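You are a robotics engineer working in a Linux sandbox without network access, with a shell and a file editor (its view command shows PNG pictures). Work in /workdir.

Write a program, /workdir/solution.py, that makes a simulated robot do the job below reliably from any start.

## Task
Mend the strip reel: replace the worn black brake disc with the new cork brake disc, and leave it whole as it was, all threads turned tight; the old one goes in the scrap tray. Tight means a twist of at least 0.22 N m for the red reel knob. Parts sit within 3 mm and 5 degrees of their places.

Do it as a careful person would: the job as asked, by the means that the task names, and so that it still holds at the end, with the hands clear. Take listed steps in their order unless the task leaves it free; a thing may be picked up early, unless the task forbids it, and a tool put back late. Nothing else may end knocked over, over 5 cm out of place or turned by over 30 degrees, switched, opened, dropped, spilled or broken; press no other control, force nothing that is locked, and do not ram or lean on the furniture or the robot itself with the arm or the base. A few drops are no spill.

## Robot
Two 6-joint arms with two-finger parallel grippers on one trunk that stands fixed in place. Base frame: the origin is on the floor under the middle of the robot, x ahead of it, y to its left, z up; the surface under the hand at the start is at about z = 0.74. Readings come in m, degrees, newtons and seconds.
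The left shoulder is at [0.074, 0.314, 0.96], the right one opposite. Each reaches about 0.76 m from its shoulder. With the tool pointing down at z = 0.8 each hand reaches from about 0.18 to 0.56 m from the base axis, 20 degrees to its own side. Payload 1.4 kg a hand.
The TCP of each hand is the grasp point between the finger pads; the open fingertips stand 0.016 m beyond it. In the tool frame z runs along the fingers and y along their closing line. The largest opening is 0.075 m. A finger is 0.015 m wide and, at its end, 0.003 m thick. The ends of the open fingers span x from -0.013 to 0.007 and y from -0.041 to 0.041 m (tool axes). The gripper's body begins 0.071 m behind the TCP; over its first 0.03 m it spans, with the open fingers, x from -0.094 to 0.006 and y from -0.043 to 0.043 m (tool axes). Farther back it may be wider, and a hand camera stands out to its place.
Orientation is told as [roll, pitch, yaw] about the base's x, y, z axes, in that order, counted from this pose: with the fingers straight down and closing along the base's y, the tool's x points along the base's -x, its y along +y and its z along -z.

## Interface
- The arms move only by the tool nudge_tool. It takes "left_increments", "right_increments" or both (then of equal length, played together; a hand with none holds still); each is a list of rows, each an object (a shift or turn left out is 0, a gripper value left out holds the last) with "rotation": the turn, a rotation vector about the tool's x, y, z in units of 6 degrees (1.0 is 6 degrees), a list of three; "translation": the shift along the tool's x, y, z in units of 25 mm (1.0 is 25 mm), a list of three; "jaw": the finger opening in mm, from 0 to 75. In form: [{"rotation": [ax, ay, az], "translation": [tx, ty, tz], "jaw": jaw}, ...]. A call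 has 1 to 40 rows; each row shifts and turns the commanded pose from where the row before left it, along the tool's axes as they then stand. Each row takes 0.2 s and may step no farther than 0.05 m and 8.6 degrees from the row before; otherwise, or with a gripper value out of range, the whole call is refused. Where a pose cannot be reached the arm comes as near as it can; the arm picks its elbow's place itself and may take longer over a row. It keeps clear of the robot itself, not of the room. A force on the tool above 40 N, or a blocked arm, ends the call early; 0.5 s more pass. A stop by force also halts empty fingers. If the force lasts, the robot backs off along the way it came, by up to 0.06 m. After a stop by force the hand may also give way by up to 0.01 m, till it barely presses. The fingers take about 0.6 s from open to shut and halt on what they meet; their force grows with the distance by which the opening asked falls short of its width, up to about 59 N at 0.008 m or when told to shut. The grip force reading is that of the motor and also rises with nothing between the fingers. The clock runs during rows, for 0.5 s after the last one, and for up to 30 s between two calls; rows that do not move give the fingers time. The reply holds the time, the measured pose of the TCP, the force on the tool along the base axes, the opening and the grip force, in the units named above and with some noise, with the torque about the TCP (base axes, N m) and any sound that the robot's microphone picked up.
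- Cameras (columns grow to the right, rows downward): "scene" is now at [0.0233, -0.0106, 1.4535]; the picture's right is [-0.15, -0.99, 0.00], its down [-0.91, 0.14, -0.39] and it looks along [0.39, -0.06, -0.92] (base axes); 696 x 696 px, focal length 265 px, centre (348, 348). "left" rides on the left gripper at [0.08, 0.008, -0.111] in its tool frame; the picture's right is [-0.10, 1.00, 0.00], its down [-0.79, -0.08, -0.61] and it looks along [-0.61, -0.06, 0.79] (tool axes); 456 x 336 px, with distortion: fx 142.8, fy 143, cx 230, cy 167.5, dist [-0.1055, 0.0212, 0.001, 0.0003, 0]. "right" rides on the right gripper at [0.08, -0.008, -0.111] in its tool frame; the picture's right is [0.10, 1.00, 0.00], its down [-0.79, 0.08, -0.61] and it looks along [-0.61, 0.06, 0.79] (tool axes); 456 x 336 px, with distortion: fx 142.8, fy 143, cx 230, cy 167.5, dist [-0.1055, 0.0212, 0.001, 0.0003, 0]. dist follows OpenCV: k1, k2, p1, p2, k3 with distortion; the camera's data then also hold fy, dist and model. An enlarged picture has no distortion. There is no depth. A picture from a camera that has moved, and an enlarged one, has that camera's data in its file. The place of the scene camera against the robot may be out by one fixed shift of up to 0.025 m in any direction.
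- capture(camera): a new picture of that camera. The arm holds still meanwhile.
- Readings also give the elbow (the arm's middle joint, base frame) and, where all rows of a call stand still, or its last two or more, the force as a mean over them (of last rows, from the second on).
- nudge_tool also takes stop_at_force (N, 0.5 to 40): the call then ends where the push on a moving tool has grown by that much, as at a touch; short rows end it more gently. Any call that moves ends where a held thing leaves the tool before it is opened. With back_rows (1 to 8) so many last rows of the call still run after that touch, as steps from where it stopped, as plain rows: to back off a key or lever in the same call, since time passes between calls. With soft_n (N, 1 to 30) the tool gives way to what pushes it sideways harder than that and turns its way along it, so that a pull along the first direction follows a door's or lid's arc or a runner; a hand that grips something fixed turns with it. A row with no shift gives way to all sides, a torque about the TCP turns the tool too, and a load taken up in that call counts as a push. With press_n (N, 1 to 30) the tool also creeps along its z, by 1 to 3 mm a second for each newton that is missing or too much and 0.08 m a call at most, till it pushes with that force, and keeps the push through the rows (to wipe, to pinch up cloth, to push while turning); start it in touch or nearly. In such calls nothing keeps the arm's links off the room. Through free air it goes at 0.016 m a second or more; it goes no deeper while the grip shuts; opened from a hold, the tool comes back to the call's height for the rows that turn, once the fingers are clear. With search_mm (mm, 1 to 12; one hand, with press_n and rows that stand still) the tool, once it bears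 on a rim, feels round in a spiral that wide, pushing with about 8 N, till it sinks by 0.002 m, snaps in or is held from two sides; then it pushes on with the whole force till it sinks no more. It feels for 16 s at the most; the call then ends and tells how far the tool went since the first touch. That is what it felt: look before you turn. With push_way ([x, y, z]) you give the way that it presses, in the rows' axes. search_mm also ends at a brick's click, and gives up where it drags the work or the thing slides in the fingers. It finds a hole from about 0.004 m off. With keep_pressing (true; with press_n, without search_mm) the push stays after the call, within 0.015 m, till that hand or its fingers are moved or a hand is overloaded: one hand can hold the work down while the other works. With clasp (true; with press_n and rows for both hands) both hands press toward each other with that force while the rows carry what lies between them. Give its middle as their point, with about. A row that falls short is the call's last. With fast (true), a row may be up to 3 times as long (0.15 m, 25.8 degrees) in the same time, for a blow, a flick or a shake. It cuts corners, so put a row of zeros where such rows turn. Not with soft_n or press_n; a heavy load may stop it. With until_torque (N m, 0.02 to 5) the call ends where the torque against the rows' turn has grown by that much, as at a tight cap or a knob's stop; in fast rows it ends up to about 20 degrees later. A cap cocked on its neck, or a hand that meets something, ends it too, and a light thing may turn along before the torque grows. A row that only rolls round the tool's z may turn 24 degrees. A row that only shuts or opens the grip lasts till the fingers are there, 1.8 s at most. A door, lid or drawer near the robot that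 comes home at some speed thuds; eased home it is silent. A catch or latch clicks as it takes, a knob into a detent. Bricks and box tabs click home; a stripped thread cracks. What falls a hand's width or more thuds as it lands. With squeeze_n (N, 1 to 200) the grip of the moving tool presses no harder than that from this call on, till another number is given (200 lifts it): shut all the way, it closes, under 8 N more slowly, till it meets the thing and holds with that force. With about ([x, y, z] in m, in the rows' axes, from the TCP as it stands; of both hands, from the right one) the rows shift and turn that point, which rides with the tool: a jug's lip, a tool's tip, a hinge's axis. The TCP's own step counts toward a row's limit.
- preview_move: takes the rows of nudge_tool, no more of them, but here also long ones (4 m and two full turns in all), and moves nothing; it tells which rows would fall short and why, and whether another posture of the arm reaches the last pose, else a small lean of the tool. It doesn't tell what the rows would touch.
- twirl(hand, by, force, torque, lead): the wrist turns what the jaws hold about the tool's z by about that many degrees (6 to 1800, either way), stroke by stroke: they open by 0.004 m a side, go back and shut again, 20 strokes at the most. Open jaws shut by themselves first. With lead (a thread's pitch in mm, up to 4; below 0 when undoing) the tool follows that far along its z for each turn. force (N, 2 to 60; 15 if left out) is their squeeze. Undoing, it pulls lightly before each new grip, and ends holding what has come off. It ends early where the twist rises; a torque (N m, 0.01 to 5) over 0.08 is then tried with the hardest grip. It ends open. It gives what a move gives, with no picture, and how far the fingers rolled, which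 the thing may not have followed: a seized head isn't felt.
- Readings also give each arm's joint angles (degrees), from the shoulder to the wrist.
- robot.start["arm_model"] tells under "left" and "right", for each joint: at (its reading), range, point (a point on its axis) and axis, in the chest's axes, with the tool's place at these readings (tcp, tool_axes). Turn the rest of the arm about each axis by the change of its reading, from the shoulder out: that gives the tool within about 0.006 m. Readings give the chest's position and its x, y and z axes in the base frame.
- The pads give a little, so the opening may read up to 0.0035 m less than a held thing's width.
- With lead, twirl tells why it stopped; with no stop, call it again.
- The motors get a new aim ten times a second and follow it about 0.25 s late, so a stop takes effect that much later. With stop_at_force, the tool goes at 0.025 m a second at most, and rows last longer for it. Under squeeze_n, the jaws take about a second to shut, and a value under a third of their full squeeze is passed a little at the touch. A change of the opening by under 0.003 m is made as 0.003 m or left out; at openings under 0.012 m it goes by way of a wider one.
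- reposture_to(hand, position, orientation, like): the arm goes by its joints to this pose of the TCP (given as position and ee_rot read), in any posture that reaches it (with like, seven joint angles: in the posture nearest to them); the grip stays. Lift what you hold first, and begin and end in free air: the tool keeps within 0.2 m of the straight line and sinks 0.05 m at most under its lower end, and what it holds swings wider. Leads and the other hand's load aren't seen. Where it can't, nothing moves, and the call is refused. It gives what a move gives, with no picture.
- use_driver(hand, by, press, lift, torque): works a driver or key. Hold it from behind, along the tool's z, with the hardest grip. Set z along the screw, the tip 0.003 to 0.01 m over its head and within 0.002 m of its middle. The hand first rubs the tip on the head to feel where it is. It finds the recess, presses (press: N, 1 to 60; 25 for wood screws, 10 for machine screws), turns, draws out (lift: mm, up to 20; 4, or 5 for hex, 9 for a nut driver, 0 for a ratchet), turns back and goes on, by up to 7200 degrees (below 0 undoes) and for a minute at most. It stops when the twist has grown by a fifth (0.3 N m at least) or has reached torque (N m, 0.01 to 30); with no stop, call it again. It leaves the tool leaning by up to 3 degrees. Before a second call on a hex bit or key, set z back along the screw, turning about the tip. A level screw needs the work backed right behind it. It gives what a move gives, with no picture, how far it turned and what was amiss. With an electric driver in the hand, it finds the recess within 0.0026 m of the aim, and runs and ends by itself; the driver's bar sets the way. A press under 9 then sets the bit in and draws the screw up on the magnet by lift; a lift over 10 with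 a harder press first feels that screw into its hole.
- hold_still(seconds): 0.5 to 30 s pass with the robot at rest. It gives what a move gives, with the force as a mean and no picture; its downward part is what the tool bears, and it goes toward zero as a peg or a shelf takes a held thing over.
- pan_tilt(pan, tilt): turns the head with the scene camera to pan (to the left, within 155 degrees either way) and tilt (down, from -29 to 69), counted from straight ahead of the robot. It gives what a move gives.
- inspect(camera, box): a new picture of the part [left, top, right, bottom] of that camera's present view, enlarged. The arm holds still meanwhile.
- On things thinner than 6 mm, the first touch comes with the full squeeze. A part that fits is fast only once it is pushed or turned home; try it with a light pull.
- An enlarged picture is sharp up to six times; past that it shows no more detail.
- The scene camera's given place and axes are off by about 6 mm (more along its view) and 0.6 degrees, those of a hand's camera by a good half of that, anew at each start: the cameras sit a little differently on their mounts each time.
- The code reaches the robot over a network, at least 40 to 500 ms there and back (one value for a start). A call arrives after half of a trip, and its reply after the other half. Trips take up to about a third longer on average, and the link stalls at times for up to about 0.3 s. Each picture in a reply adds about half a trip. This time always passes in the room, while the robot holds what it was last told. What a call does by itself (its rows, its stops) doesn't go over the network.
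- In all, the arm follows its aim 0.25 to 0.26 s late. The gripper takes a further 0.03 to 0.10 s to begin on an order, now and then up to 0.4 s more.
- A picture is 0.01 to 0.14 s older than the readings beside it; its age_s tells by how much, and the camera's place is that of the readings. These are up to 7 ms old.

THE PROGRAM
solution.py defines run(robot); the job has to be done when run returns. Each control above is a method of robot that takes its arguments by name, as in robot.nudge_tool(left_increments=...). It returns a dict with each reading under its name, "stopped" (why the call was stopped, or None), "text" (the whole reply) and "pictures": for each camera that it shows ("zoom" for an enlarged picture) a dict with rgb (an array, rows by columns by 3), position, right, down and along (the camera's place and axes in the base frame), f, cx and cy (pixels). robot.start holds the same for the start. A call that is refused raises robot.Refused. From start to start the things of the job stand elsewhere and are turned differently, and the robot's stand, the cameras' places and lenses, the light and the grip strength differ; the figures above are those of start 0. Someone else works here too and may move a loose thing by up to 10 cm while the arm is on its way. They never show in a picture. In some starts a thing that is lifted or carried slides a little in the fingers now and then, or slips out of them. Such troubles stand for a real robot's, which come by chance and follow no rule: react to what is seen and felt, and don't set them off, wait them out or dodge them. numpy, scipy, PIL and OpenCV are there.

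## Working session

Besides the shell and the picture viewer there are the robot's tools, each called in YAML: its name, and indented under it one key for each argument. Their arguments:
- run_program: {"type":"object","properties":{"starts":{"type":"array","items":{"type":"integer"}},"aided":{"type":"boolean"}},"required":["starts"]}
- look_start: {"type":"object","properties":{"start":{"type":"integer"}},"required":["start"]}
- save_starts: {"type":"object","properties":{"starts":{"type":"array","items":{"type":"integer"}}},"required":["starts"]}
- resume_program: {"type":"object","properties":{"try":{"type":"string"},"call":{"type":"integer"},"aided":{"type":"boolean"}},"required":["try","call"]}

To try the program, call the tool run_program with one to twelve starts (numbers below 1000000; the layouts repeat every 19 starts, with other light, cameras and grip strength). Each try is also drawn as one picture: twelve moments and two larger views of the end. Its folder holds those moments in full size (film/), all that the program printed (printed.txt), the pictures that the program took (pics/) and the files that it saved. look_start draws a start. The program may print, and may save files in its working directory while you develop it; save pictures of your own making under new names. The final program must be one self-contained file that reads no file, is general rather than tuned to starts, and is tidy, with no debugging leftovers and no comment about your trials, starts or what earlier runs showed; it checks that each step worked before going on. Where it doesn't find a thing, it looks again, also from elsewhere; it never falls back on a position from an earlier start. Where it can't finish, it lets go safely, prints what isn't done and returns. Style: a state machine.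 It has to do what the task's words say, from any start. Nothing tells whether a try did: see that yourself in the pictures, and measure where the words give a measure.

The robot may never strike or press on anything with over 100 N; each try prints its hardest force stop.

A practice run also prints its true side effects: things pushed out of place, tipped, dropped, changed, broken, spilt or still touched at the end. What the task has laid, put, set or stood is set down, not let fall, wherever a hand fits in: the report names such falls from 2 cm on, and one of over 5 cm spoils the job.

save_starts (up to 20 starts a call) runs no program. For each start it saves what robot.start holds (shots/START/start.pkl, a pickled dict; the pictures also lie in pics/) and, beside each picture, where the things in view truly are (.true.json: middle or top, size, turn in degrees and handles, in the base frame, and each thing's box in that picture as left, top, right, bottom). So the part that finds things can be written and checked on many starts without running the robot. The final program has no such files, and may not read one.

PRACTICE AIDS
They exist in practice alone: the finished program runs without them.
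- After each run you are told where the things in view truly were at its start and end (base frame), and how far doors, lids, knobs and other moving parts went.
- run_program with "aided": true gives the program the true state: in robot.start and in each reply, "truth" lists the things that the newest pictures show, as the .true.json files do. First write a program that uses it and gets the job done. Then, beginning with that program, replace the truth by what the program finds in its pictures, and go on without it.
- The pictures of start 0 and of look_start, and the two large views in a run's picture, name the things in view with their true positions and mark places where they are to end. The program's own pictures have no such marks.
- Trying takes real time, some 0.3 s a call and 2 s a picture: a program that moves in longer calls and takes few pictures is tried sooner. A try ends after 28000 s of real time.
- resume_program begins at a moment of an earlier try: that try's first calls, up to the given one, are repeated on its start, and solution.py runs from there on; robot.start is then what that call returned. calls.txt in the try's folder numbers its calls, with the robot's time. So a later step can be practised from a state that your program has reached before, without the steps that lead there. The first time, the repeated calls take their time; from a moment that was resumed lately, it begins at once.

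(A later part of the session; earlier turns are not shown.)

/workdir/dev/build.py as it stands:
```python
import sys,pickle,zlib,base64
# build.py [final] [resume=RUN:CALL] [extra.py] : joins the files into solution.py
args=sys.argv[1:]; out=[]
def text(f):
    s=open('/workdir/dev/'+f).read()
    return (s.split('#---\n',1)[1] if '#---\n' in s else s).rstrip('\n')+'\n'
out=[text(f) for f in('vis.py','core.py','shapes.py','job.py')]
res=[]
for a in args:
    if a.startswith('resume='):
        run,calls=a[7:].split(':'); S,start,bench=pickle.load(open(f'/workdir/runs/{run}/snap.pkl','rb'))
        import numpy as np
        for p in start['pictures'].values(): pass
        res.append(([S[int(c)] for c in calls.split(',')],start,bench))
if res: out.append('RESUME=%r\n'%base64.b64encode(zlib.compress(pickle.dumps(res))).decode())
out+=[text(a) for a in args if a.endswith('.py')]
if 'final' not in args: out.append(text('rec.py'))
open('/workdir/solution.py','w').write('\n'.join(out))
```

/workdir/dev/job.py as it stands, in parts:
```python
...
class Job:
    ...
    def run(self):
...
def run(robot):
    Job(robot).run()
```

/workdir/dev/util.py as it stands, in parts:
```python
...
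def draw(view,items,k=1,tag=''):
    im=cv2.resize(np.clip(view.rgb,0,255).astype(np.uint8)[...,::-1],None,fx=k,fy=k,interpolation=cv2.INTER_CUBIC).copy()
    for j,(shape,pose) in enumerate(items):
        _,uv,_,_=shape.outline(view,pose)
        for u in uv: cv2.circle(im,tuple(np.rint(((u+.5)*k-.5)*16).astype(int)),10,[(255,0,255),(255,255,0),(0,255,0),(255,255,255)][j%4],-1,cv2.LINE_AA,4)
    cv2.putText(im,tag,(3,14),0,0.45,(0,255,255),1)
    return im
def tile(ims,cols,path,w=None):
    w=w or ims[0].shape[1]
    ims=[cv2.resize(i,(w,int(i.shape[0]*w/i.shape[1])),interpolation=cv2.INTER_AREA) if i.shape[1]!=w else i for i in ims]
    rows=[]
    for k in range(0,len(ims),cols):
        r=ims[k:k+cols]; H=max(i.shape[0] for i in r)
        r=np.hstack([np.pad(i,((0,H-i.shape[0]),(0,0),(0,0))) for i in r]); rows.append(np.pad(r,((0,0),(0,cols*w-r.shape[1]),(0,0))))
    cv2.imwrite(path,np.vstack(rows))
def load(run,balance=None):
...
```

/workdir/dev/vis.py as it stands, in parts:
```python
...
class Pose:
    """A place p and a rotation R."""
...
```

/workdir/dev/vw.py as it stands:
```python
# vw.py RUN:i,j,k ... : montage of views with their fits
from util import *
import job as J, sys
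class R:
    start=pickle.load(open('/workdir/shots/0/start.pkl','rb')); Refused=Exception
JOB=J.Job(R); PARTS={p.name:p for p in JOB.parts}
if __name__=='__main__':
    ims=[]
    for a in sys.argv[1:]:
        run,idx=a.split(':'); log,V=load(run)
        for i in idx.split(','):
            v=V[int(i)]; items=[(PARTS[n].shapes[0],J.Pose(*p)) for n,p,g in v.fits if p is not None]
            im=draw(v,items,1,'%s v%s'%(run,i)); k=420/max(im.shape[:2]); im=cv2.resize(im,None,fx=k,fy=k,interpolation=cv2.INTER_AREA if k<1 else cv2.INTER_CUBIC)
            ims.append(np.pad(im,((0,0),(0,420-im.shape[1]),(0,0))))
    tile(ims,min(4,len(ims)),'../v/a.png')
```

run_program:
  starts: [21,23,25,27,28]
  aided: true

```text
start 21: the program ran to its end; ended at 921 s after 516 calls; force stops 0; side effects: none; picture: runs/063_start21/film.png
truly, at the start (base frame, m): new cork brake disc middle [0.251, -0.21, 0.745], turned 169.0 degrees; brass coil reel middle [0.377, 0.18, 0.799], turned -90.0 degrees; black star keeper middle [0.377, 0.18, 0.806], turned -90.0 degrees; yellow brake spring middle [0.377, 0.18, 0.828], turned -90.0 degrees; red reel knob middle [0.377, 0.18, 0.848], turned -90.0 degrees; scrap tray top [0.313, 0.005, 0.744], turned -14.0 degrees; scrap tray middle [0.313, 0.005, 0.752], turned -14.0 degrees; strip reel leaflet middle [0.624, 0.152, 0.873], turned -77.0 degrees
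truly, at the end (base frame, m): new cork brake disc middle [0.251, -0.21, 0.745], turned 169.0 degrees; brass coil reel middle [0.313, 0.344, 0.752], turned -57.0 degrees; black star keeper middle [0.448, 0.444, 0.752], turned -114.0 degrees; yellow brake spring middle [0.434, 0.065, 0.75], turned -101.0 degrees; red reel knob middle [0.315, 0.475, 0.75], turned -134.0 degrees; worn black brake disc middle [0.378, 0.179, 0.781], turned -89.0 degrees; scrap tray top [0.313, 0.005, 0.744], turned -14.0 degrees; white plug middle [0.201, -0.492, 0.747], turned 0.0 degrees; yellow plug middle [0.285, -0.492, 0.747], turned 0.0 degrees; scrap tray middle [0.313, 0.005, 0.752], turned -14.0 degrees; strip reel leaflet middle [0.624, 0.152, 0.873], turned -77.0 degrees
DROP keeper at [401 266 788] d94 tilt 36 call 192 -> bench at [448 445 752] d279 tilt 0 33 calls 0 troubles 
DROP keeper at [448 447 752] d281 tilt 0 call 244 -> bench at [448 446 752] d280 tilt 0 29 calls 0 troubles 
DROP keeper at [410 309 752] d137 tilt 0 call 296 -> bench at [448 444 752] d278 tilt 0 26 calls 0 troubles 
DROP reel at [331 301 757] d134 tilt 4 call 354 -> bench at [318 344 752] d179 tilt 0 28 calls 0 troubles 
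DROP reel at [355 227 802] d57 tilt 55 call 396 -> bench at [316 344 752] d180 tilt 0 52 calls 0 troubles 
DROP reel at [347 249 778] d80 tilt 24 call 465 -> bench at [313 344 752] d181 tilt 0 51 calls 0 troubles 
calls 516 t 920 cpu 55

start 23: the program ran to its end; ended at 869 s after 457 calls; force stops 0; side effects: none; picture: runs/063_start23/film.png
truly, at the start (base frame, m): new cork brake disc middle [0.363, -0.282, 0.745], turned 38.0 degrees; brass coil reel middle [0.427, 0.08, 0.799], turned -90.0 degrees; black star keeper middle [0.427, 0.08, 0.806], turned -90.0 degrees; yellow brake spring middle [0.427, 0.08, 0.828], turned -90.0 degrees; red reel knob middle [0.427, 0.08, 0.848], turned -90.0 degrees; scrap tray top [0.375, -0.067, 0.744], turned 83.0 degrees; scrap tray middle [0.375, -0.067, 0.752], turned 83.0 degrees
truly, at the end (base frame, m): 
DROP keeper at [446 244 752] d164 tilt 0 call 186 -> bench at [445 422 752] d342 tilt 0 27 calls 0 troubles 
DROP keeper at [440 320 752] d239 tilt 0 call 232 -> bench at [447 422 752] d342 tilt 0 33 calls 1 troubles 
DROP keeper at [561 175 752] d164 tilt 180 call 283 -> astray unseen 174 calls 14 troubles ['ot got the black star keeper', 'r keeper is not where it was']
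calls 457 t 869 cpu 169

start 25: the program ran to its end; ended at 893 s after 356 calls; force stops 0; side effects: none; picture: runs/063_start25/film.png
truly, at the start (base frame, m): new cork brake disc middle [0.379, -0.168, 0.745], turned 100.0 degrees; brass coil reel middle [0.427, 0.13, 0.799], turned -90.0 degrees; black star keeper middle [0.427, 0.13, 0.806], turned -90.0 degrees; yellow brake spring middle [0.427, 0.13, 0.828], turned -90.0 degrees; red reel knob middle [0.427, 0.13, 0.848], turned -90.0 degrees; scrap tray top [0.291, 0.014, 0.744], turned 9.0 degrees; scrap tray middle [0.291, 0.014, 0.752], turned 9.0 degrees
truly, at the end (base frame, m): 
DROP keeper unseen call 176 -> astray unseen 180 calls 8 troubles ['r keeper is not where it was']
calls 356 t 892 cpu 398

start 27: the program ran to its end; ended at 820 s after 443 calls; force stops 0; side effects: none; picture: runs/063_start27/film.png
truly, at the start (base frame, m): new cork brake disc middle [0.377, 0.041, 0.745], turned -113.0 degrees; brass coil reel middle [0.377, 0.18, 0.799], turned -90.0 degrees; black star keeper middle [0.377, 0.18, 0.806], turned -90.0 degrees; yellow brake spring middle [0.377, 0.18, 0.828], turned -90.0 degrees; red reel knob middle [0.377, 0.18, 0.848], turned -90.0 degrees; scrap tray top [0.342, -0.108, 0.744], turned 110.0 degrees; scrap tray middle [0.342, -0.108, 0.752], turned 110.0 degrees; strip reel leaflet middle [0.648, 0.224, 0.873], turned -105.0 degrees
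truly, at the end (base frame, m): new cork brake disc middle [0.377, 0.041, 0.745], turned -113.0 degrees; brass coil reel middle [0.409, 0.353, 0.752], turned -72.0 degrees; black star keeper middle [0.32, 0.505, 0.752], turned -37.0 degrees; yellow brake spring middle [0.506, 0.272, 0.75], turned -122.0 degrees; red reel knob middle [0.29, 0.294, 0.75], turned -19.0 degrees; worn black brake disc middle [0.377, 0.179, 0.781], turned -84.0 degrees; scrap tray top [0.342, -0.108, 0.744], turned 110.0 degrees; white plug middle [0.201, -0.492, 0.747], turned 0.0 degrees; yellow plug middle [0.285, -0.492, 0.747], turned 0.0 degrees; strip reel leaflet middle [0.648, 0.224, 0.873], turned -105.0 degrees
DROP keeper at [362 301 779] d119 tilt 25 call 184 -> bench at [320 503 752] d325 tilt 0 28 calls 0 troubles 
DROP keeper at [314 491 752] d315 tilt 0 call 229 -> bench at [319 503 752] d325 tilt 0 24 calls 0 troubles 
DROP keeper at [323 473 752] d295 tilt 0 call 272 -> bench at [320 505 752] d327 tilt 0 29 calls 0 troubles 
DROP reel at [433 250 776] d84 tilt 21 call 338 -> bench at [409 353 752] d172 tilt 0 26 calls 0 troubles 
DROP reel at [413 354 752] d173 tilt 0 call 378 -> bench at [409 353 752] d172 tilt 0 25 calls 0 troubles 
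DROP reel at [411 335 752] d154 tilt 0 call 417 -> bench at [409 353 752] d172 tilt 0 26 calls 0 troubles 
calls 443 t 819 cpu 71

start 28: the program ran to its end; ended at 1149 s after 547 calls; force stops 0; side effects: none; picture: runs/063_start28/film.png
truly, at the start (base frame, m): new cork brake disc middle [0.358, -0.157, 0.745], turned -4.0 degrees; brass coil reel middle [0.377, 0.13, 0.799], turned -90.0 degrees; black star keeper middle [0.377, 0.13, 0.806], turned -90.0 degrees; yellow brake spring middle [0.377, 0.13, 0.828], turned -90.0 degrees; red reel knob middle [0.377, 0.13, 0.848], turned -90.0 degrees; scrap tray top [0.344, -0.035, 0.744], turned -27.0 degrees; scrap tray middle [0.344, -0.035, 0.752], turned -27.0 degrees
truly, at the end (base frame, m): new cork brake disc middle [0.358, -0.157, 0.745], turned -4.0 degrees; brass coil reel middle [0.32, 0.296, 0.752], turned -65.0 degrees; black star keeper middle [0.376, 0.462, 0.752], turned -139.0 degrees; yellow brake spring middle [0.259, 0.421, 0.75], turned -27.0 degrees; red reel knob middle [0.23, 0.198, 0.75], turned -55.0 degrees; worn black brake disc middle [0.377, 0.13, 0.781], turned -96.0 degrees; scrap tray top [0.344, -0.035, 0.744], turned -27.0 degrees; white plug middle [0.201, -0.542, 0.747], turned 0.0 degrees; yellow plug middle [0.285, -0.542, 0.747], turned 0.0 degrees; strip reel leaflet middle [0.605, 0.212, 0.873], turned -81.0 degrees; scrap tray middle [0.344, -0.035, 0.752], turned -27.0 degrees
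DROP keeper at [389 228 784] d89 tilt 33 call 182 -> bench at [378 461 752] d321 tilt 0 52 calls 0 troubles 
DROP keeper at [377 347 752] d208 tilt 0 call 249 -> bench at [379 463 752] d323 tilt 0 26 calls 0 troubles 
DROP keeper at [440 214 781] d94 tilt 30 call 293 -> bench at [376 462 752] d323 tilt 0 30 calls 0 troubles 
DROP reel at [350 213 776] d80 tilt 21 call 355 -> bench at [320 297 752] d170 tilt 0 52 calls 0 troubles 
DROP reel at [332 205 776] d83 tilt 22 call 427 -> bench at [317 296 752] d170 tilt 0 51 calls 0 troubles 
DROP reel at [359 184 799] d50 tilt 50 call 496 -> bench at [320 296 752] d169 tilt 0 51 calls 0 troubles 
calls 547 t 1147 cpu 88
```

```bash
cd /workdir/dev; for r in 063_start23 063_start25; do echo $r; tac ../runs/$r/trace.txt | sed '/^DROP/q' | tac | grep -v 'spindle v\|^ *#\|recover' | sed -e 's/  */ /g' | cut -c1-115 | head -17; done; python3 - <<'E'
from util import *
from vw import PARTS
import job as J
ims=[]
for run,c in(('063_start23',283),('063_start25',176)):
    log,V=load(run); k0=len(ims)
    for i,v in enumerate(V):
        if v.n>c and len(ims)-k0<6 and (run[-1]=='5' and i%2==0 or run[-1]=='3'):
            im=draw(v,[(PARTS[n].shapes[0],J.Pose(*p)) for n,p,g in v.fits if p is not None][-1:],1,'v%d %s'%(i,'fit' if v.fits else '')); k=300/max(im.shape[:2]); im=cv2.resize(im,None,fx=k,fy=k,interpolation=cv2.INTER_AREA)
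            ims.append(np.pad(im,((0,0),(0,300-im.shape[1]),(0,0))))
tile(ims,6,'../v/a.png')
E
```

```text
063_start23
DROP keeper at [561 175 752] d164 tilt 180
== seek keeper call 284 t512
 fit v56 keeper NONE true [561. 175. 740.5] -123.0 180
 fit v57 keeper [559.6 171.2 757.3] d [-27.1 14.3 17.3] tilt [0.3 0.1] yaw -4 true [561. 175. 740.5] -123.0 180
== pick_up keeper call 288 t514
 fit v58 keeper NONE true [561. 175. 740.5] -123.0 180
 fit v59 keeper [560. 173.9 759. ] d [-2. 0.3 1.6] tilt [-0.3 0.5] yaw -3 true [561. 175. 740.5] -123.0 180
 fit v60 keeper NONE true [561. 175. 740.5] -123.0 180
 fit v61 keeper [560. 174.2 758.5] d [1.3 0.6 1.1] tilt [-0.3 0.2] yaw -4 true [561. 175. 740.5] -123.0 180
 fit v62 keeper NONE true [561. 175. 740.5] -123.0 180
!! the black star keeper is not where it was
== seek keeper call 295 t581
 fit v64 keeper [558.7 172.3 758.7] d [ 2.8 -1.8 18.7] tilt [-0.4 -0.4] yaw -3 true [561. 175. 740.5] -123.0 180
== pick_up keeper call 298 t589
 fit v65 keeper [561. 175.9 754.9] d [ 2.4 3.6 -3.8] tilt [ 0.6 -0.7] yaw -3 true [561. 175. 740.5] -123.0 180
 fit v66 keeper [562.1 175. 755.1] d [ 1.1 -0.9 0.2] tilt [ 0.2 -0.1] yaw -3 true [561. 175. 740.5] -123.0 180
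 fit v67 keeper [561.7 173.7 756.2] d [-0.4 -1.4 1.1] tilt [0.3 0.1] yaw -4 
063_start25
DROP keeper unseen
== seek keeper call 177 t373
 fit v28 keeper [280.1 249.7 741.3] d [-0.5 2.6 1.3] tilt [-5.1 0.7] yaw -20 
== pick_up keeper call 180 t374
 fit v29 keeper NONE 
 fit v30 keeper NONE 
 fit v30 keeper NONE 
 fit v30 keeper NONE 
 fit v30 keeper NONE 
 fit v31 keeper NONE 
 fit v31 keeper NONE 
 fit v31 keeper NONE 
 fit v31 keeper NONE 
!! the black star keeper is not where it was
== seek keeper call 185 t380
 fit v33 keeper NONE 
 fit v34 keeper NONE 
```

View /workdir/v/a.png

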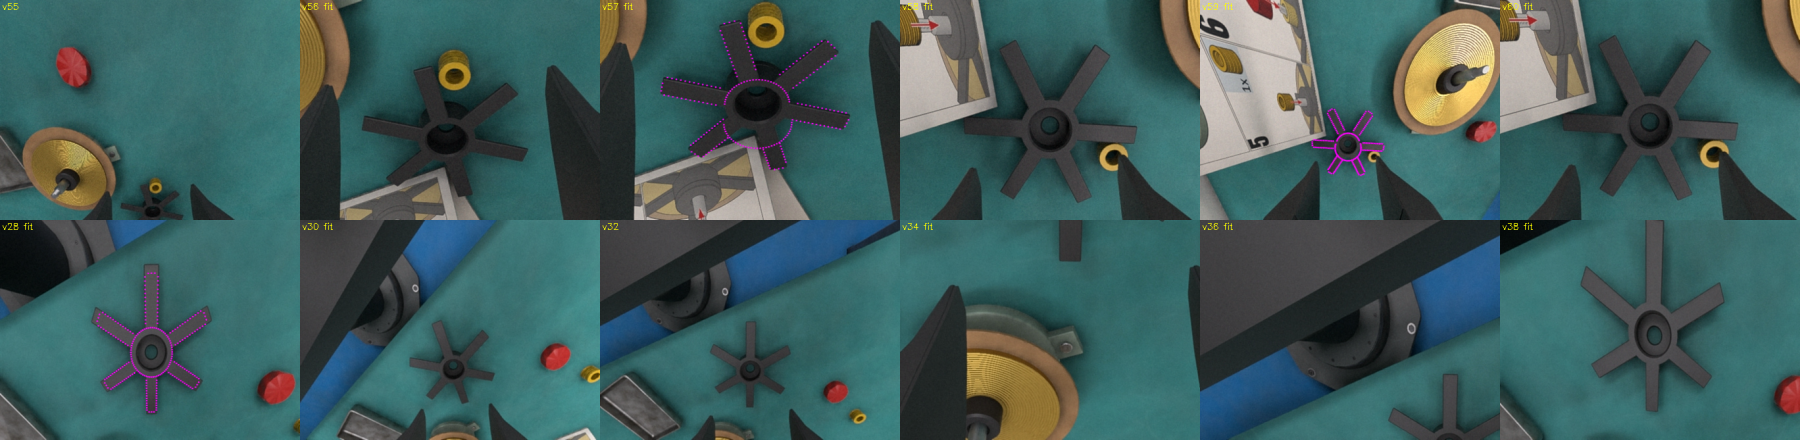

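```bash
cd /workdir/dev; ls; wc -l vis.py core.py shapes.py job.py rec.py
```

```text
base0.py
build.py
cal.py
core.py
e1.py
e2.py
e3.py
e4.py
e5.py
ed.py
job.py
job_v1.bak
kin0.py
mont.py
old
rec.py
scan.py
shapes.py
t1.py
t10.py
t11.py
t12.py
t13.py
t14.py
t15.py
t16.py
t17.py
t18.py
t19.py
t2.py
t20.py
t21.py
t22.py
t23.py
t23b.py
t24.py
t25.py
t26.py
t27.py
t28.py
t29.py
t3.py
t30.py
t31.py
t32.py
t33.py
t34.py
t35.py
t36.py
t4.py
t40.py
t41.py
t42.py
t43.py
t44.py
t45.py
t46.py
t47.py
t48.py
t49.py
t5.py
t50.py
t51.py
t52.py
t53.py
t54.py
t55.py
t6.py
t7.py
t8.py
t9.py
t9b.py
t9c.py
tidy1.py
tr.sh
util.py
vis.py
vw.py
x1.py
x2.py
x3.py
x4.py
x5.py
x6.py
x7.py
x8.py
x9.py
  358 vis.py
  348 core.py
  272 shapes.py
  895 job.py
  108 rec.py
 1981 total
```

```bash
cd /workdir/dev; python3 build.py final; wc -l ../solution.py; awk 'length($0)>120' ../solution.py; cat job.py | sed -n 1,460p
```

```text
1870 ../solution.py
from shapes import *
#---


# The job

SPINDLE_TIP = TABLE + 0.108
PITCH = 1.25 * MM
TIGHT = 0.22  # N m
TWIST_MARGIN = 0.15  # N m that the joints' friction and noise may add to a reading
PLATE_EDGE = 0.16  # x of the front of the robot's own stand
LEANS = (0, 12, -12, 22, -22, 32, -32)  # of the tool for taking a part, the best first
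TIPPING_LEANS = {90: (35, -27), 180: (42, -34)}  # of the tool for taking and setting down a part that is so turned
TIPPING_PADS = np.array([-4.0, 0.0, 9.5]) * MM  # the point of the tool that holds such a part's middle
HEAD_VIEWS = ((0, 62), (25, 55), (-25, 55), (0, 45))  # pan and tilt
MOST_TURNS = 12
MOST_REFITS = 2
MOST_TROUBLES = 25
MOST_STEPS = 300


def hand_points(opening):
    """Points on the fingertips, on the underside of the fingers, the body and the camera, and round the wrist."""
    half = opening / 2
    tips = [corner + (0, sign * y, 0) for corner in (TIP, HEEL) for y in (half, half + 4) for sign in (-1, 1)]
    fingers = [(x, sign * y, -25) for x in (-40, -15, 7) for y in (half, half + 18) for sign in (-1, 1)]
    layers = ((np.linspace(-94, 7, 7), 55, -71), ((45, 68), 20, -100), ((100,), 20, -125), ((-80, -10), 35, -240))
    body = [(x, y, z) for xs, width, z in layers for x in xs for y in np.linspace(-width, width, 7)]
    return np.array(tips) * MM, np.array(fingers + body) * MM, ring(np.array([-44, 0, -180]), 90) * MM


def standing(pose, z):
    """This pose made upright, at this height."""
    return Pose([*pose.p[:2], z], swing(pose.axis, UP) @ pose.R)


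def in_front(points):
    return points[..., 0] > 0.15


class Job:
    """The state machine. Each state does one step, checks it and returns the next state, or raises Trouble.

    A part's place is "spindle", "hand", "bench" or "tray"; after a fall it is "lost" till it is sought, and then
    "astray" if it was found or "hidden" if not. The worker is the hand that does all work at the spindle.
    Askew tells that the uppermost part on the spindle was not seated properly and has to come off again.
    """

    def __init__(self, robot):
        self.link = Link(robot)
        self.hands = [Hand(self.link, side) for side in ("left", "right")]
        self.knob = Part("red reel knob", [knob_shape()], "red", radius=19, core=18.7, height=20, seat=98, clear=2.5,
                         shows_tilt=False, lying=lying_shape(18.1, 9.6, rough=0.9), capped=True)
        self.spring = Part("yellow brake spring", [spring_shape()], "yellow", radius=11.5, core=11.5, height=20,
                           seat=78, clear=3.5, lying=lying_shape(11.5, 9.7, "yellow", rough=0.4))
        self.keeper = Part("black star keeper", [keeper_shape()], "grey", radius=68, core=23, height=23, seat=55,
                           clear=7, brim=3, symmetry=60)
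        self.reel = Part("brass coil reel", [reel_shape()], "brass", radius=70, core=15, height=25, seat=47,
                         clear=10.5, brim=5)
        disc = dict(radius=27, core=27, height=11, seat=36, clear=2)
        self.worn = Part("worn black brake disc", [disc_shape(top, "dark", "warm") for top in ("warm", "dark")],
                         "grey", **disc, lying=lying_shape(27, 5.2, "dark"))
        self.cork = Part("new cork brake disc", [disc_shape("warm", "warm", "light")], "tan", **disc,
                         lying=lying_shape(27, 5.2))
        self.tray = Tray()
        self.stack = [self.worn, self.reel, self.keeper, self.spring, self.knob]
        self.wanted = [self.cork] + self.stack[1:]
        self.parts = [self.cork] + self.stack
        self.spindle = self.bench = self.worker = self.part = None
        self.head_shift = np.zeros(3)
        self.spots, self.unknown = {}, []
        self.lined_up = self.tight = self.askew = False
        self.turns, self.thread_turns = 0.0, MOST_TURNS
        self.troubles = self.refits = 0

    def run(self):
        state = self.survey
        for _ in range(MOST_STEPS):
            try:
                state = state()
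            except Exception as trouble:  # whatever went wrong, a held part must still end safely
                print(f"{state.__name__}: {trouble}")
                state = self.recover
            if state is None:
                return
        self.give_up()

    # States

    def survey(self):
        """Find the reel, the cork disc and the tray with the head camera."""
        for pan, tilt in HEAD_VIEWS:
            view = self.overview(pan, tilt)
            for part, z in ((self.reel, self.reel.seat), (self.cork, TABLE)):
                part.pose = part.pose or part.find(view, Pose([0.4, 0, z]), 0.5, in_front, depth=0.02, tilt=0.5)
            self.tray.pose = self.tray.pose or self.tray.find(view, Pose([0.4, 0, TABLE]), 0.5, in_front)
            if self.reel.pose and self.cork.pose and self.tray.pose:
                break
        else:
            raise Trouble("the reel, the cork disc and the tray are not all in sight")
        reel = self.reel.pose
        self.bench = Bench(view, [self.reel.hull(reel, 0.012), self.reel.hull(reel.shifted(-0.047 * UP), 0.02),
                                  ring(reel.p + 0.071 * UP, 0.03), self.cork.hull(self.cork.pose, 0.008),
                                  self.tray.hull(self.tray.pose, 0.015)])
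        self.head_shift[2] += self.reel.seat - reel.p[2]
        self.cork.pose, self.cork.place, self.cork.turned = standing(self.cork.pose, TABLE), "bench", 0
        self.set_spindle(reel.p)
        self.worker = min(self.hands, key=lambda hand: apart(hand.base, self.spindle))
        return self.line_up

    def line_up(self):
        """Look at the reel from several sides, to fix the spindle's place and learn the arm's errors."""
        hand = self.use(self.worker)
        above = self.spindle + (CRUISE + 0.015 - TABLE) * UP
        for turn in (0, 35, -35):
            hand.travel(upright(above, hand.bearing(above) + turn))
            seen = self.sight_spindle(span=0.04, doubt=15)
            if seen is not None:
                break
        else:
            self.worker = self.reel.pose = self.cork.pose = self.tray.pose = None
            raise Trouble("the hand's camera does not find the reel")
        shift = (seen - self.spindle) * [1, 1, 0]
        self.head_shift += shift
        self.bench.grid = self.bench.grid + shift
        for thing in (self.cork, self.tray):
            thing.pose = thing.pose.shifted(shift)
        self.set_spindle(seen)
        low, high = self.stroke()
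        sightings = 0
        for yaw in np.linspace(high, low, 5):
            hand.travel(upright([*self.spindle[:2], CRUISE], yaw))
            sightings += self.sight_spindle(span=0.015) is not None
        if sightings < 3:
            raise Trouble("the reel does not show well enough from above")
        self.lined_up = True
        for part in (self.reel, self.keeper, self.knob, self.spring):
            self.spots[part] = self.free_spot(part, [(hand, part.grip(0))])
        return self.choose

    def choose(self):
        """Pick the next step from where the parts are."""
        if not self.lined_up:
            return self.line_up if self.worker else self.survey
        if self.tray.place == "lost":
            return self.seek_tray
        strays = [part for part in self.parts if part.place in ("lost", "hidden", "astray")]
        stripped = self.stack == self.wanted[:len(self.stack)] and not self.askew and set(strays) <= {self.worn}
        due = self.wanted[len(self.stack)] if stripped and len(self.stack) < len(self.wanted) else None
        for hand in self.hands:
            if hand.held:
                part = self.part = hand.held
                if part is self.worn and not hand.unseen and self.stance(hand, self.tray.pose.p, hand.grip):
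                    return self.scrap
                straight = not hand.unseen and angle(hand.grip.axis, -UP) < 8
                if part is due and hand is self.worker and straight and hand.tries < 2:
                    return self.start_thread if due is self.knob else self.put_on
                return self.park
        for self.part in strays:
            if self.part.place == "lost":
                return self.seek
            if self.part.place == "astray" and self.part.turned and self.tipper(self.part, self.part.pose):
                return self.stand_up
            if self.part.place == "astray" and self.taker(self.part):
                return self.pick_up
        if not stripped:
            if not self.stack:
                return self.give_up
            self.part = self.stack[-1]
            return self.unscrew if self.part is self.knob else self.take_off
        self.part = self.worn if self.worn.place == "bench" else due
        if self.part:
            return self.pick_up if self.taker(self.part) else self.give_up
        return self.check if self.tight else self.screw_down

    def unscrew(self):
        """Turn the knob back stroke by stroke, till a light pull lifts it."""
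        hand, knob = self.worker, self.knob
        low, high = self.approach_knob()
        self.tight = False
        for _ in range(int(MOST_TURNS * 360 / (high - low))):
            self.grip_knob(low)
            if self.turn_knob(high):
                raise Trouble("the knob does not turn")
            if self.knob_is_loose():
                self.thread_turns = min(self.thread_turns, self.turns)
                self.carry(hand, knob, knob.grip(0))
                return self.choose
        raise Trouble("the knob does not come off")

    def take_off(self):
        """Lift the uppermost part off the spindle."""
        hand, part = self.use(self.worker), self.part
        tool = self.spindle_stance(part.grip(0), part.pose.p[2])
        self.sight_seated(part, heading(tool.R))
        if part.yaw is None:
            part.yaw = heading(part.pose.R)
        hand.travel(at_height(tool, CRUISE))
        self.descend(hand, tool)
        self.grasp(hand, part)
        self.carry(hand, part, tool.inv() @ part.pose)
        return self.choose

    def pick_up(self):
        """Take a part from where it lies."""
        part = self.part
        hand, tool = self.taker(part)
        self.reach_for(hand, part, tool)
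        self.grasp(hand, part)
        self.carry(hand, part, hand.pose.inv() @ part.pose)
        if angle(part.pose.axis, UP) > 8:
            held = hand.pose @ hand.grip
            hand.travel(at_height(standing(held, held.p[2]) @ hand.grip.inv(), CRUISE))
        return self.choose

    def stand_up(self):
        """Take a part that is turned over in such a way that, set down on its edge, it comes a quarter turn back."""
        part = self.part
        hand, tool, take, put = self.tipper(part, part.pose)
        self.reach_for(hand, part, tool)
        self.grasp(hand, part)
        slant = np.radians(part.turned - abs(take - put))
        middle = UP * (part.core * np.sin(slant) + part.height / 2 * abs(np.cos(slant)))
        self.carry(hand, part, (upright(middle, 180 * (take > put), put) @ Pose(-TIPPING_PADS)).inv())
        part.turned -= 90
        return self.choose

    def park(self):
        """Set the held part down on a free spot, from which the hand that needs it next can take it."""
        part = self.part
        hand = self.holder()
        users = [(hand, hand.grip), self.next_user(part)]
        spot = self.spots.pop(part, None)
        if spot is None or not self.is_free(part, spot, users):
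            spot = self.free_spot(part, users)
        if spot is None:
            raise Trouble(f"there is no free spot for the {part.name}")
        handy = [yaw for yaw in range(0, 360, 15) if part.turned and self.tipper(part, Pose(spot, spin(yaw)))]
        tool = self.stance(hand, spot, hand.grip, handy) or self.stance(hand, spot, hand.grip)
        hand.travel(at_height(tool, CRUISE))
        if self.touch_down(hand, Pose(spot, (tool @ hand.grip).R)) > (0.025 if hand.unseen else 0.007):
            self.unknown.append(Post(spot, part.radius, 0.025))
            raise Trouble(f"something lies where the {part.name} was to go")
        self.release(hand, "bench", TABLE)
        self.sight(hand, part)
        if hand.unseen:
            self.sight_sideways(hand, part)
        return self.choose

    def scrap(self):
        """Set the worn disc down in the tray."""
        hand, tray = self.holder(), self.tray
        tool = self.stance(hand, tray.pose.p, hand.grip)
        place = Pose([*tray.pose.p[:2], tray.floor], (tool @ hand.grip).R)
        hand.travel(at_height(tool, CRUISE))
        for height in (CRUISE, tool.p[2] + 0.045):
            hand.go(at_height(tool, height), rest=1)
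            if self.sight_tray(hand, place.p) < 0.042:
                return self.choose
        if self.touch_down(hand, place) > 0.012:
            raise Trouble("the worn disc does not reach the tray's floor")
        self.release(hand, "tray", tray.floor)
        if self.sight_tray(hand, place.p) < 0.02:
            self.worn.place = "bench"
            raise Trouble("the worn disc is not in the tray")
        return self.choose

    def put_on(self):
        """Slide the held part down the spindle to its seat."""
        hand, part = self.worker, self.part
        yaws = None if part.yaw is None else part.yaw + np.arange(0, 360, part.symmetry or 360)
        place = self.align(self.spindle_stance(hand.grip, part.seat, yaws))
        seat = at_height(place, part.seat) @ hand.grip.inv()
        for _ in range(4):
            hand.lower(seat.shifted(-0.005 * UP), 7)
            foot = (hand.pose @ hand.grip).p
            if not self.holds(hand, part):
                raise Trouble(f"the {part.name} has left the fingers")
            if foot[2] > SPINDLE_TIP - 0.01 or apart(foot, self.spindle) > 0.01:
                raise Trouble(f"the {part.name} does not go onto the spindle")
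            if foot[2] < part.seat + 0.003:
                break
            hand.feel_for_hole()
            seat = at_height(hand.pose, seat.p[2])
        else:
            raise Trouble(f"the {part.name} does not go down the spindle")
        self.release(hand, "spindle", part.seat)
        self.sight_seated(part, heading(hand.goal.R))
        if part.twisted > 3.5 and self.refits < MOST_REFITS:
            self.refits, self.askew = self.refits + 1, True
            raise Trouble(f"the {part.name} has turned in the fingers")
        return self.choose

    def start_thread(self):
        """Set the knob on the spindle's tip and turn it till a light pull no longer lifts it."""
        hand, knob = self.worker, self.knob
        low, high = self.stroke()
        place = self.align(upright(self.spindle, high))
        hand.lower(at_height(place, SPINDLE_TIP - 0.008) @ hand.grip.inv(), 4, step=0.0015)
        knob.pose = at_height(place, (hand.goal @ hand.grip).p[2] - 0.0015)
        hand.go(knob.pose @ hand.grip.inv())
        knob.place, hand.held, self.turns = "spindle", None, self.thread_turns
        self.stack.append(knob)
        for _ in range(3):
            if not self.turn_knob(low, until_torque=0.15):
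                break
        if self.knob_is_loose():
            self.carry(hand, knob, hand.grip)
            raise Trouble("the knob's thread has not caught")
        return self.screw_down

    def screw_down(self):
        """Run the knob down stroke by stroke, till the twist rises."""
        low, high = self.approach_knob()
        while self.turns > -3:
            self.grip_knob(high)
            if self.turn_knob(low, until_torque=0.1):
                return self.tighten
        self.askew = True
        raise Trouble("the knob does not come to its seat")

    def tighten(self):
        """Turn on in small steps, till the twist stays well over what is asked."""
        hand = self.worker
        low, high = self.stroke()
        early = self.turns > self.thread_turns - 2
        self.grip_knob(high, 45)
        twists = [0.0]
        for yaw in np.arange(high - 2, max(low, high - 50), -2.0):
            self.turn_knob(yaw)
            twists.append(hand.read("wrist_torque")[2])
            if min(twists[-2:]) > TIGHT + (0 if early else TWIST_MARGIN):
                break
        else:
            return self.screw_down
        hand.set_jaw(self.knob.opening)
        self.tight, self.askew = not early, early
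        if early:
            raise Trouble("the knob binds before it comes to its seat")
        self.turns = 0.0
        return self.choose

    def check(self):
        """See that the tight knob sits on its seat, and draw the hands clear."""
        self.knob.pose = at_height(self.knob.pose, self.knob.seat)
        self.sight_seated(self.knob, np.mean(self.stroke()))
        if self.worn.place != "tray":
            return self.give_up
        for hand in self.hands:
            hand.stow()
        print("Done: the cork disc is in, the knob is tight and the worn disc lies in the tray.")
        return None

    def seek(self):
        """Look for a part that is not where it should be: on the spindle, then wherever it may have fallen."""
        part = self.part
        level = 0 if part is self.worn else self.wanted.index(part)
        if level == len(self.stack) and apart(part.pose.p, self.spindle) < 0.05:
            for high in (0.0, 0.008):
                if self.shows_on_spindle(part, part.seat + high, np.mean(self.stroke())):
                    part.place, self.askew = "spindle", high > 0 or part is not self.knob
                    self.stack.append(part)
                    if part is self.knob:
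                        self.turns = high / PITCH
                    return self.choose
        for point in self.likely_places(part):
            for hand in islice(self.hands_over(point), 3):
                for patch in part.patches(hand.look(ring(point, 0.1 + part.radius)), point, 0.1, self.on_bench):
                    view = hand.look(ring(patch, 1.3 * part.radius + 0.02))
                    seen = part.fit_resting(view, self.rests(part, view.camera.p, patch), 0.015, depth=0.008, tilt=5.0)
                    if seen:
                        scrapped = part is self.worn and self.tray.distance(seen.p) < -0.024
                        part.pose, part.place = seen, "tray" if scrapped else "astray"
                        self.sight_sideways(hand, part)
                        return self.choose
        part.place = "hidden"
        raise Trouble(f"the {part.name} is nowhere in sight")

    def seek_tray(self):
        """Find the tray anew with the head camera."""
        for pan, tilt in HEAD_VIEWS:
            seen = self.tray.find(self.overview(pan, tilt), self.tray.pose, 0.3, self.vacant(self.tray))
            if seen:
                self.tray.pose, self.tray.place = seen, "bench"
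                return self.choose
        raise Trouble("the tray is nowhere in sight")

    def recover(self):
        """Take stock after a step that did not work."""
        self.troubles += 1
        if self.troubles > MOST_TROUBLES:
            return self.give_up
        for hand in self.hands:
            if hand.held and not self.holds(hand, hand.held):
                hand.held.pose, hand.held.place = hand.pose @ hand.grip, "lost"
                hand.held = None
                hand.set_jaw(WIDE)
            elif not hand.held and hand.read("grip_force") > 4:
                hand.set_jaw(min(hand.width + 18, WIDE))
        return self.choose

    def give_up(self):
        """Set down what is held, draw the hands clear and tell what is not done."""
        for hand in self.hands:
            with suppress(Exception):
                if hand.held:
                    self.part = hand.held
                    self.park()
            with suppress(Exception):
                if hand.held:
                    spot = self.free_spot(hand.held, [(hand, hand.held.grip(0))])
                    hand.travel(upright([*spot[:2], CRUISE], hand.bearing(spot)))
            with suppress(Exception):
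                if hand.held:
                    hand.lower(at_height(hand.goal, TABLE), 5)
                hand.set_jaw(WIDE)
                hand.stow()
        undone = [f"the {part.name} is not on the spindle" for part in self.wanted if part not in self.stack]
        if self.worn.place != "tray":
            undone.append(f"the {self.worn.name} is not in the tray")
        undone.append("the last check is not made" if self.tight else "the knob is not turned tight")
        print(f"Not done: {'; '.join(undone)}.")
        return None

    # Planning

    def set_spindle(self, point):
        self.spindle = np.r_[point[:2], TABLE]
        for part in self.stack:
            part.pose, part.place = Pose([*point[:2], part.seat]), "spindle"

    def things(self, but=None):
        """All that stands on the bench: the tray, the spindle with its base, and the tiers of the parts."""
        posts = [Post(self.spindle, 0.055, 0.009), Post(self.spindle, 0.016, SPINDLE_TIP - TABLE)] + self.unknown
        return [self.tray] + posts + [tier for part in self.around(but) for tier in part.tiers()]

    def around(self, but):
        """The other parts that lie where they were last seen."""
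        return [part for part in self.parts if part is not but and part.place in ("bench", "astray", "spindle")]

    def on_bench(self, grid):
        return (grid[..., 0] > 0.14) & (self.bench.distance("tall", grid) > 0.01)

    def vacant(self, thing):
        """A test for the points at which this thing may stand on the bench."""
        others = self.around(thing)
        return lambda grid: np.all([in_front(grid)] + [apart(grid, part.pose.p) > part.radius for part in others], 0)

    def rests(self, part, eye, point):
        """The poses in which a fallen part that shows at this point may rest: flat on something, or leaning."""
        def foot(z):
            return eye + (point - eye) * (z + part.face / 2 - eye[2]) / (point[2] - eye[2]) - UP * part.face / 2
        things = self.things(part)
        tops = [foot(thing.pose.p[2] + thing.height) for thing in things]
        yield Pose(foot(TABLE))
        yield from (Pose(top) for top, thing in zip(tops, things) if thing.distance(top) < 0.005)
        for tilt in np.radians([11, 22, 33, 43, 52, 61]):
            p = foot(TABLE + part.radius * np.sin(tilt))
            ways = {tuple(thing.away(p).round(1)) for thing in things if abs(thing.distance(p)) < part.radius}
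            for way, swerve in product(ways, (0, -25, 25) if part.brim and tilt > 0.5 else (0,)):
```

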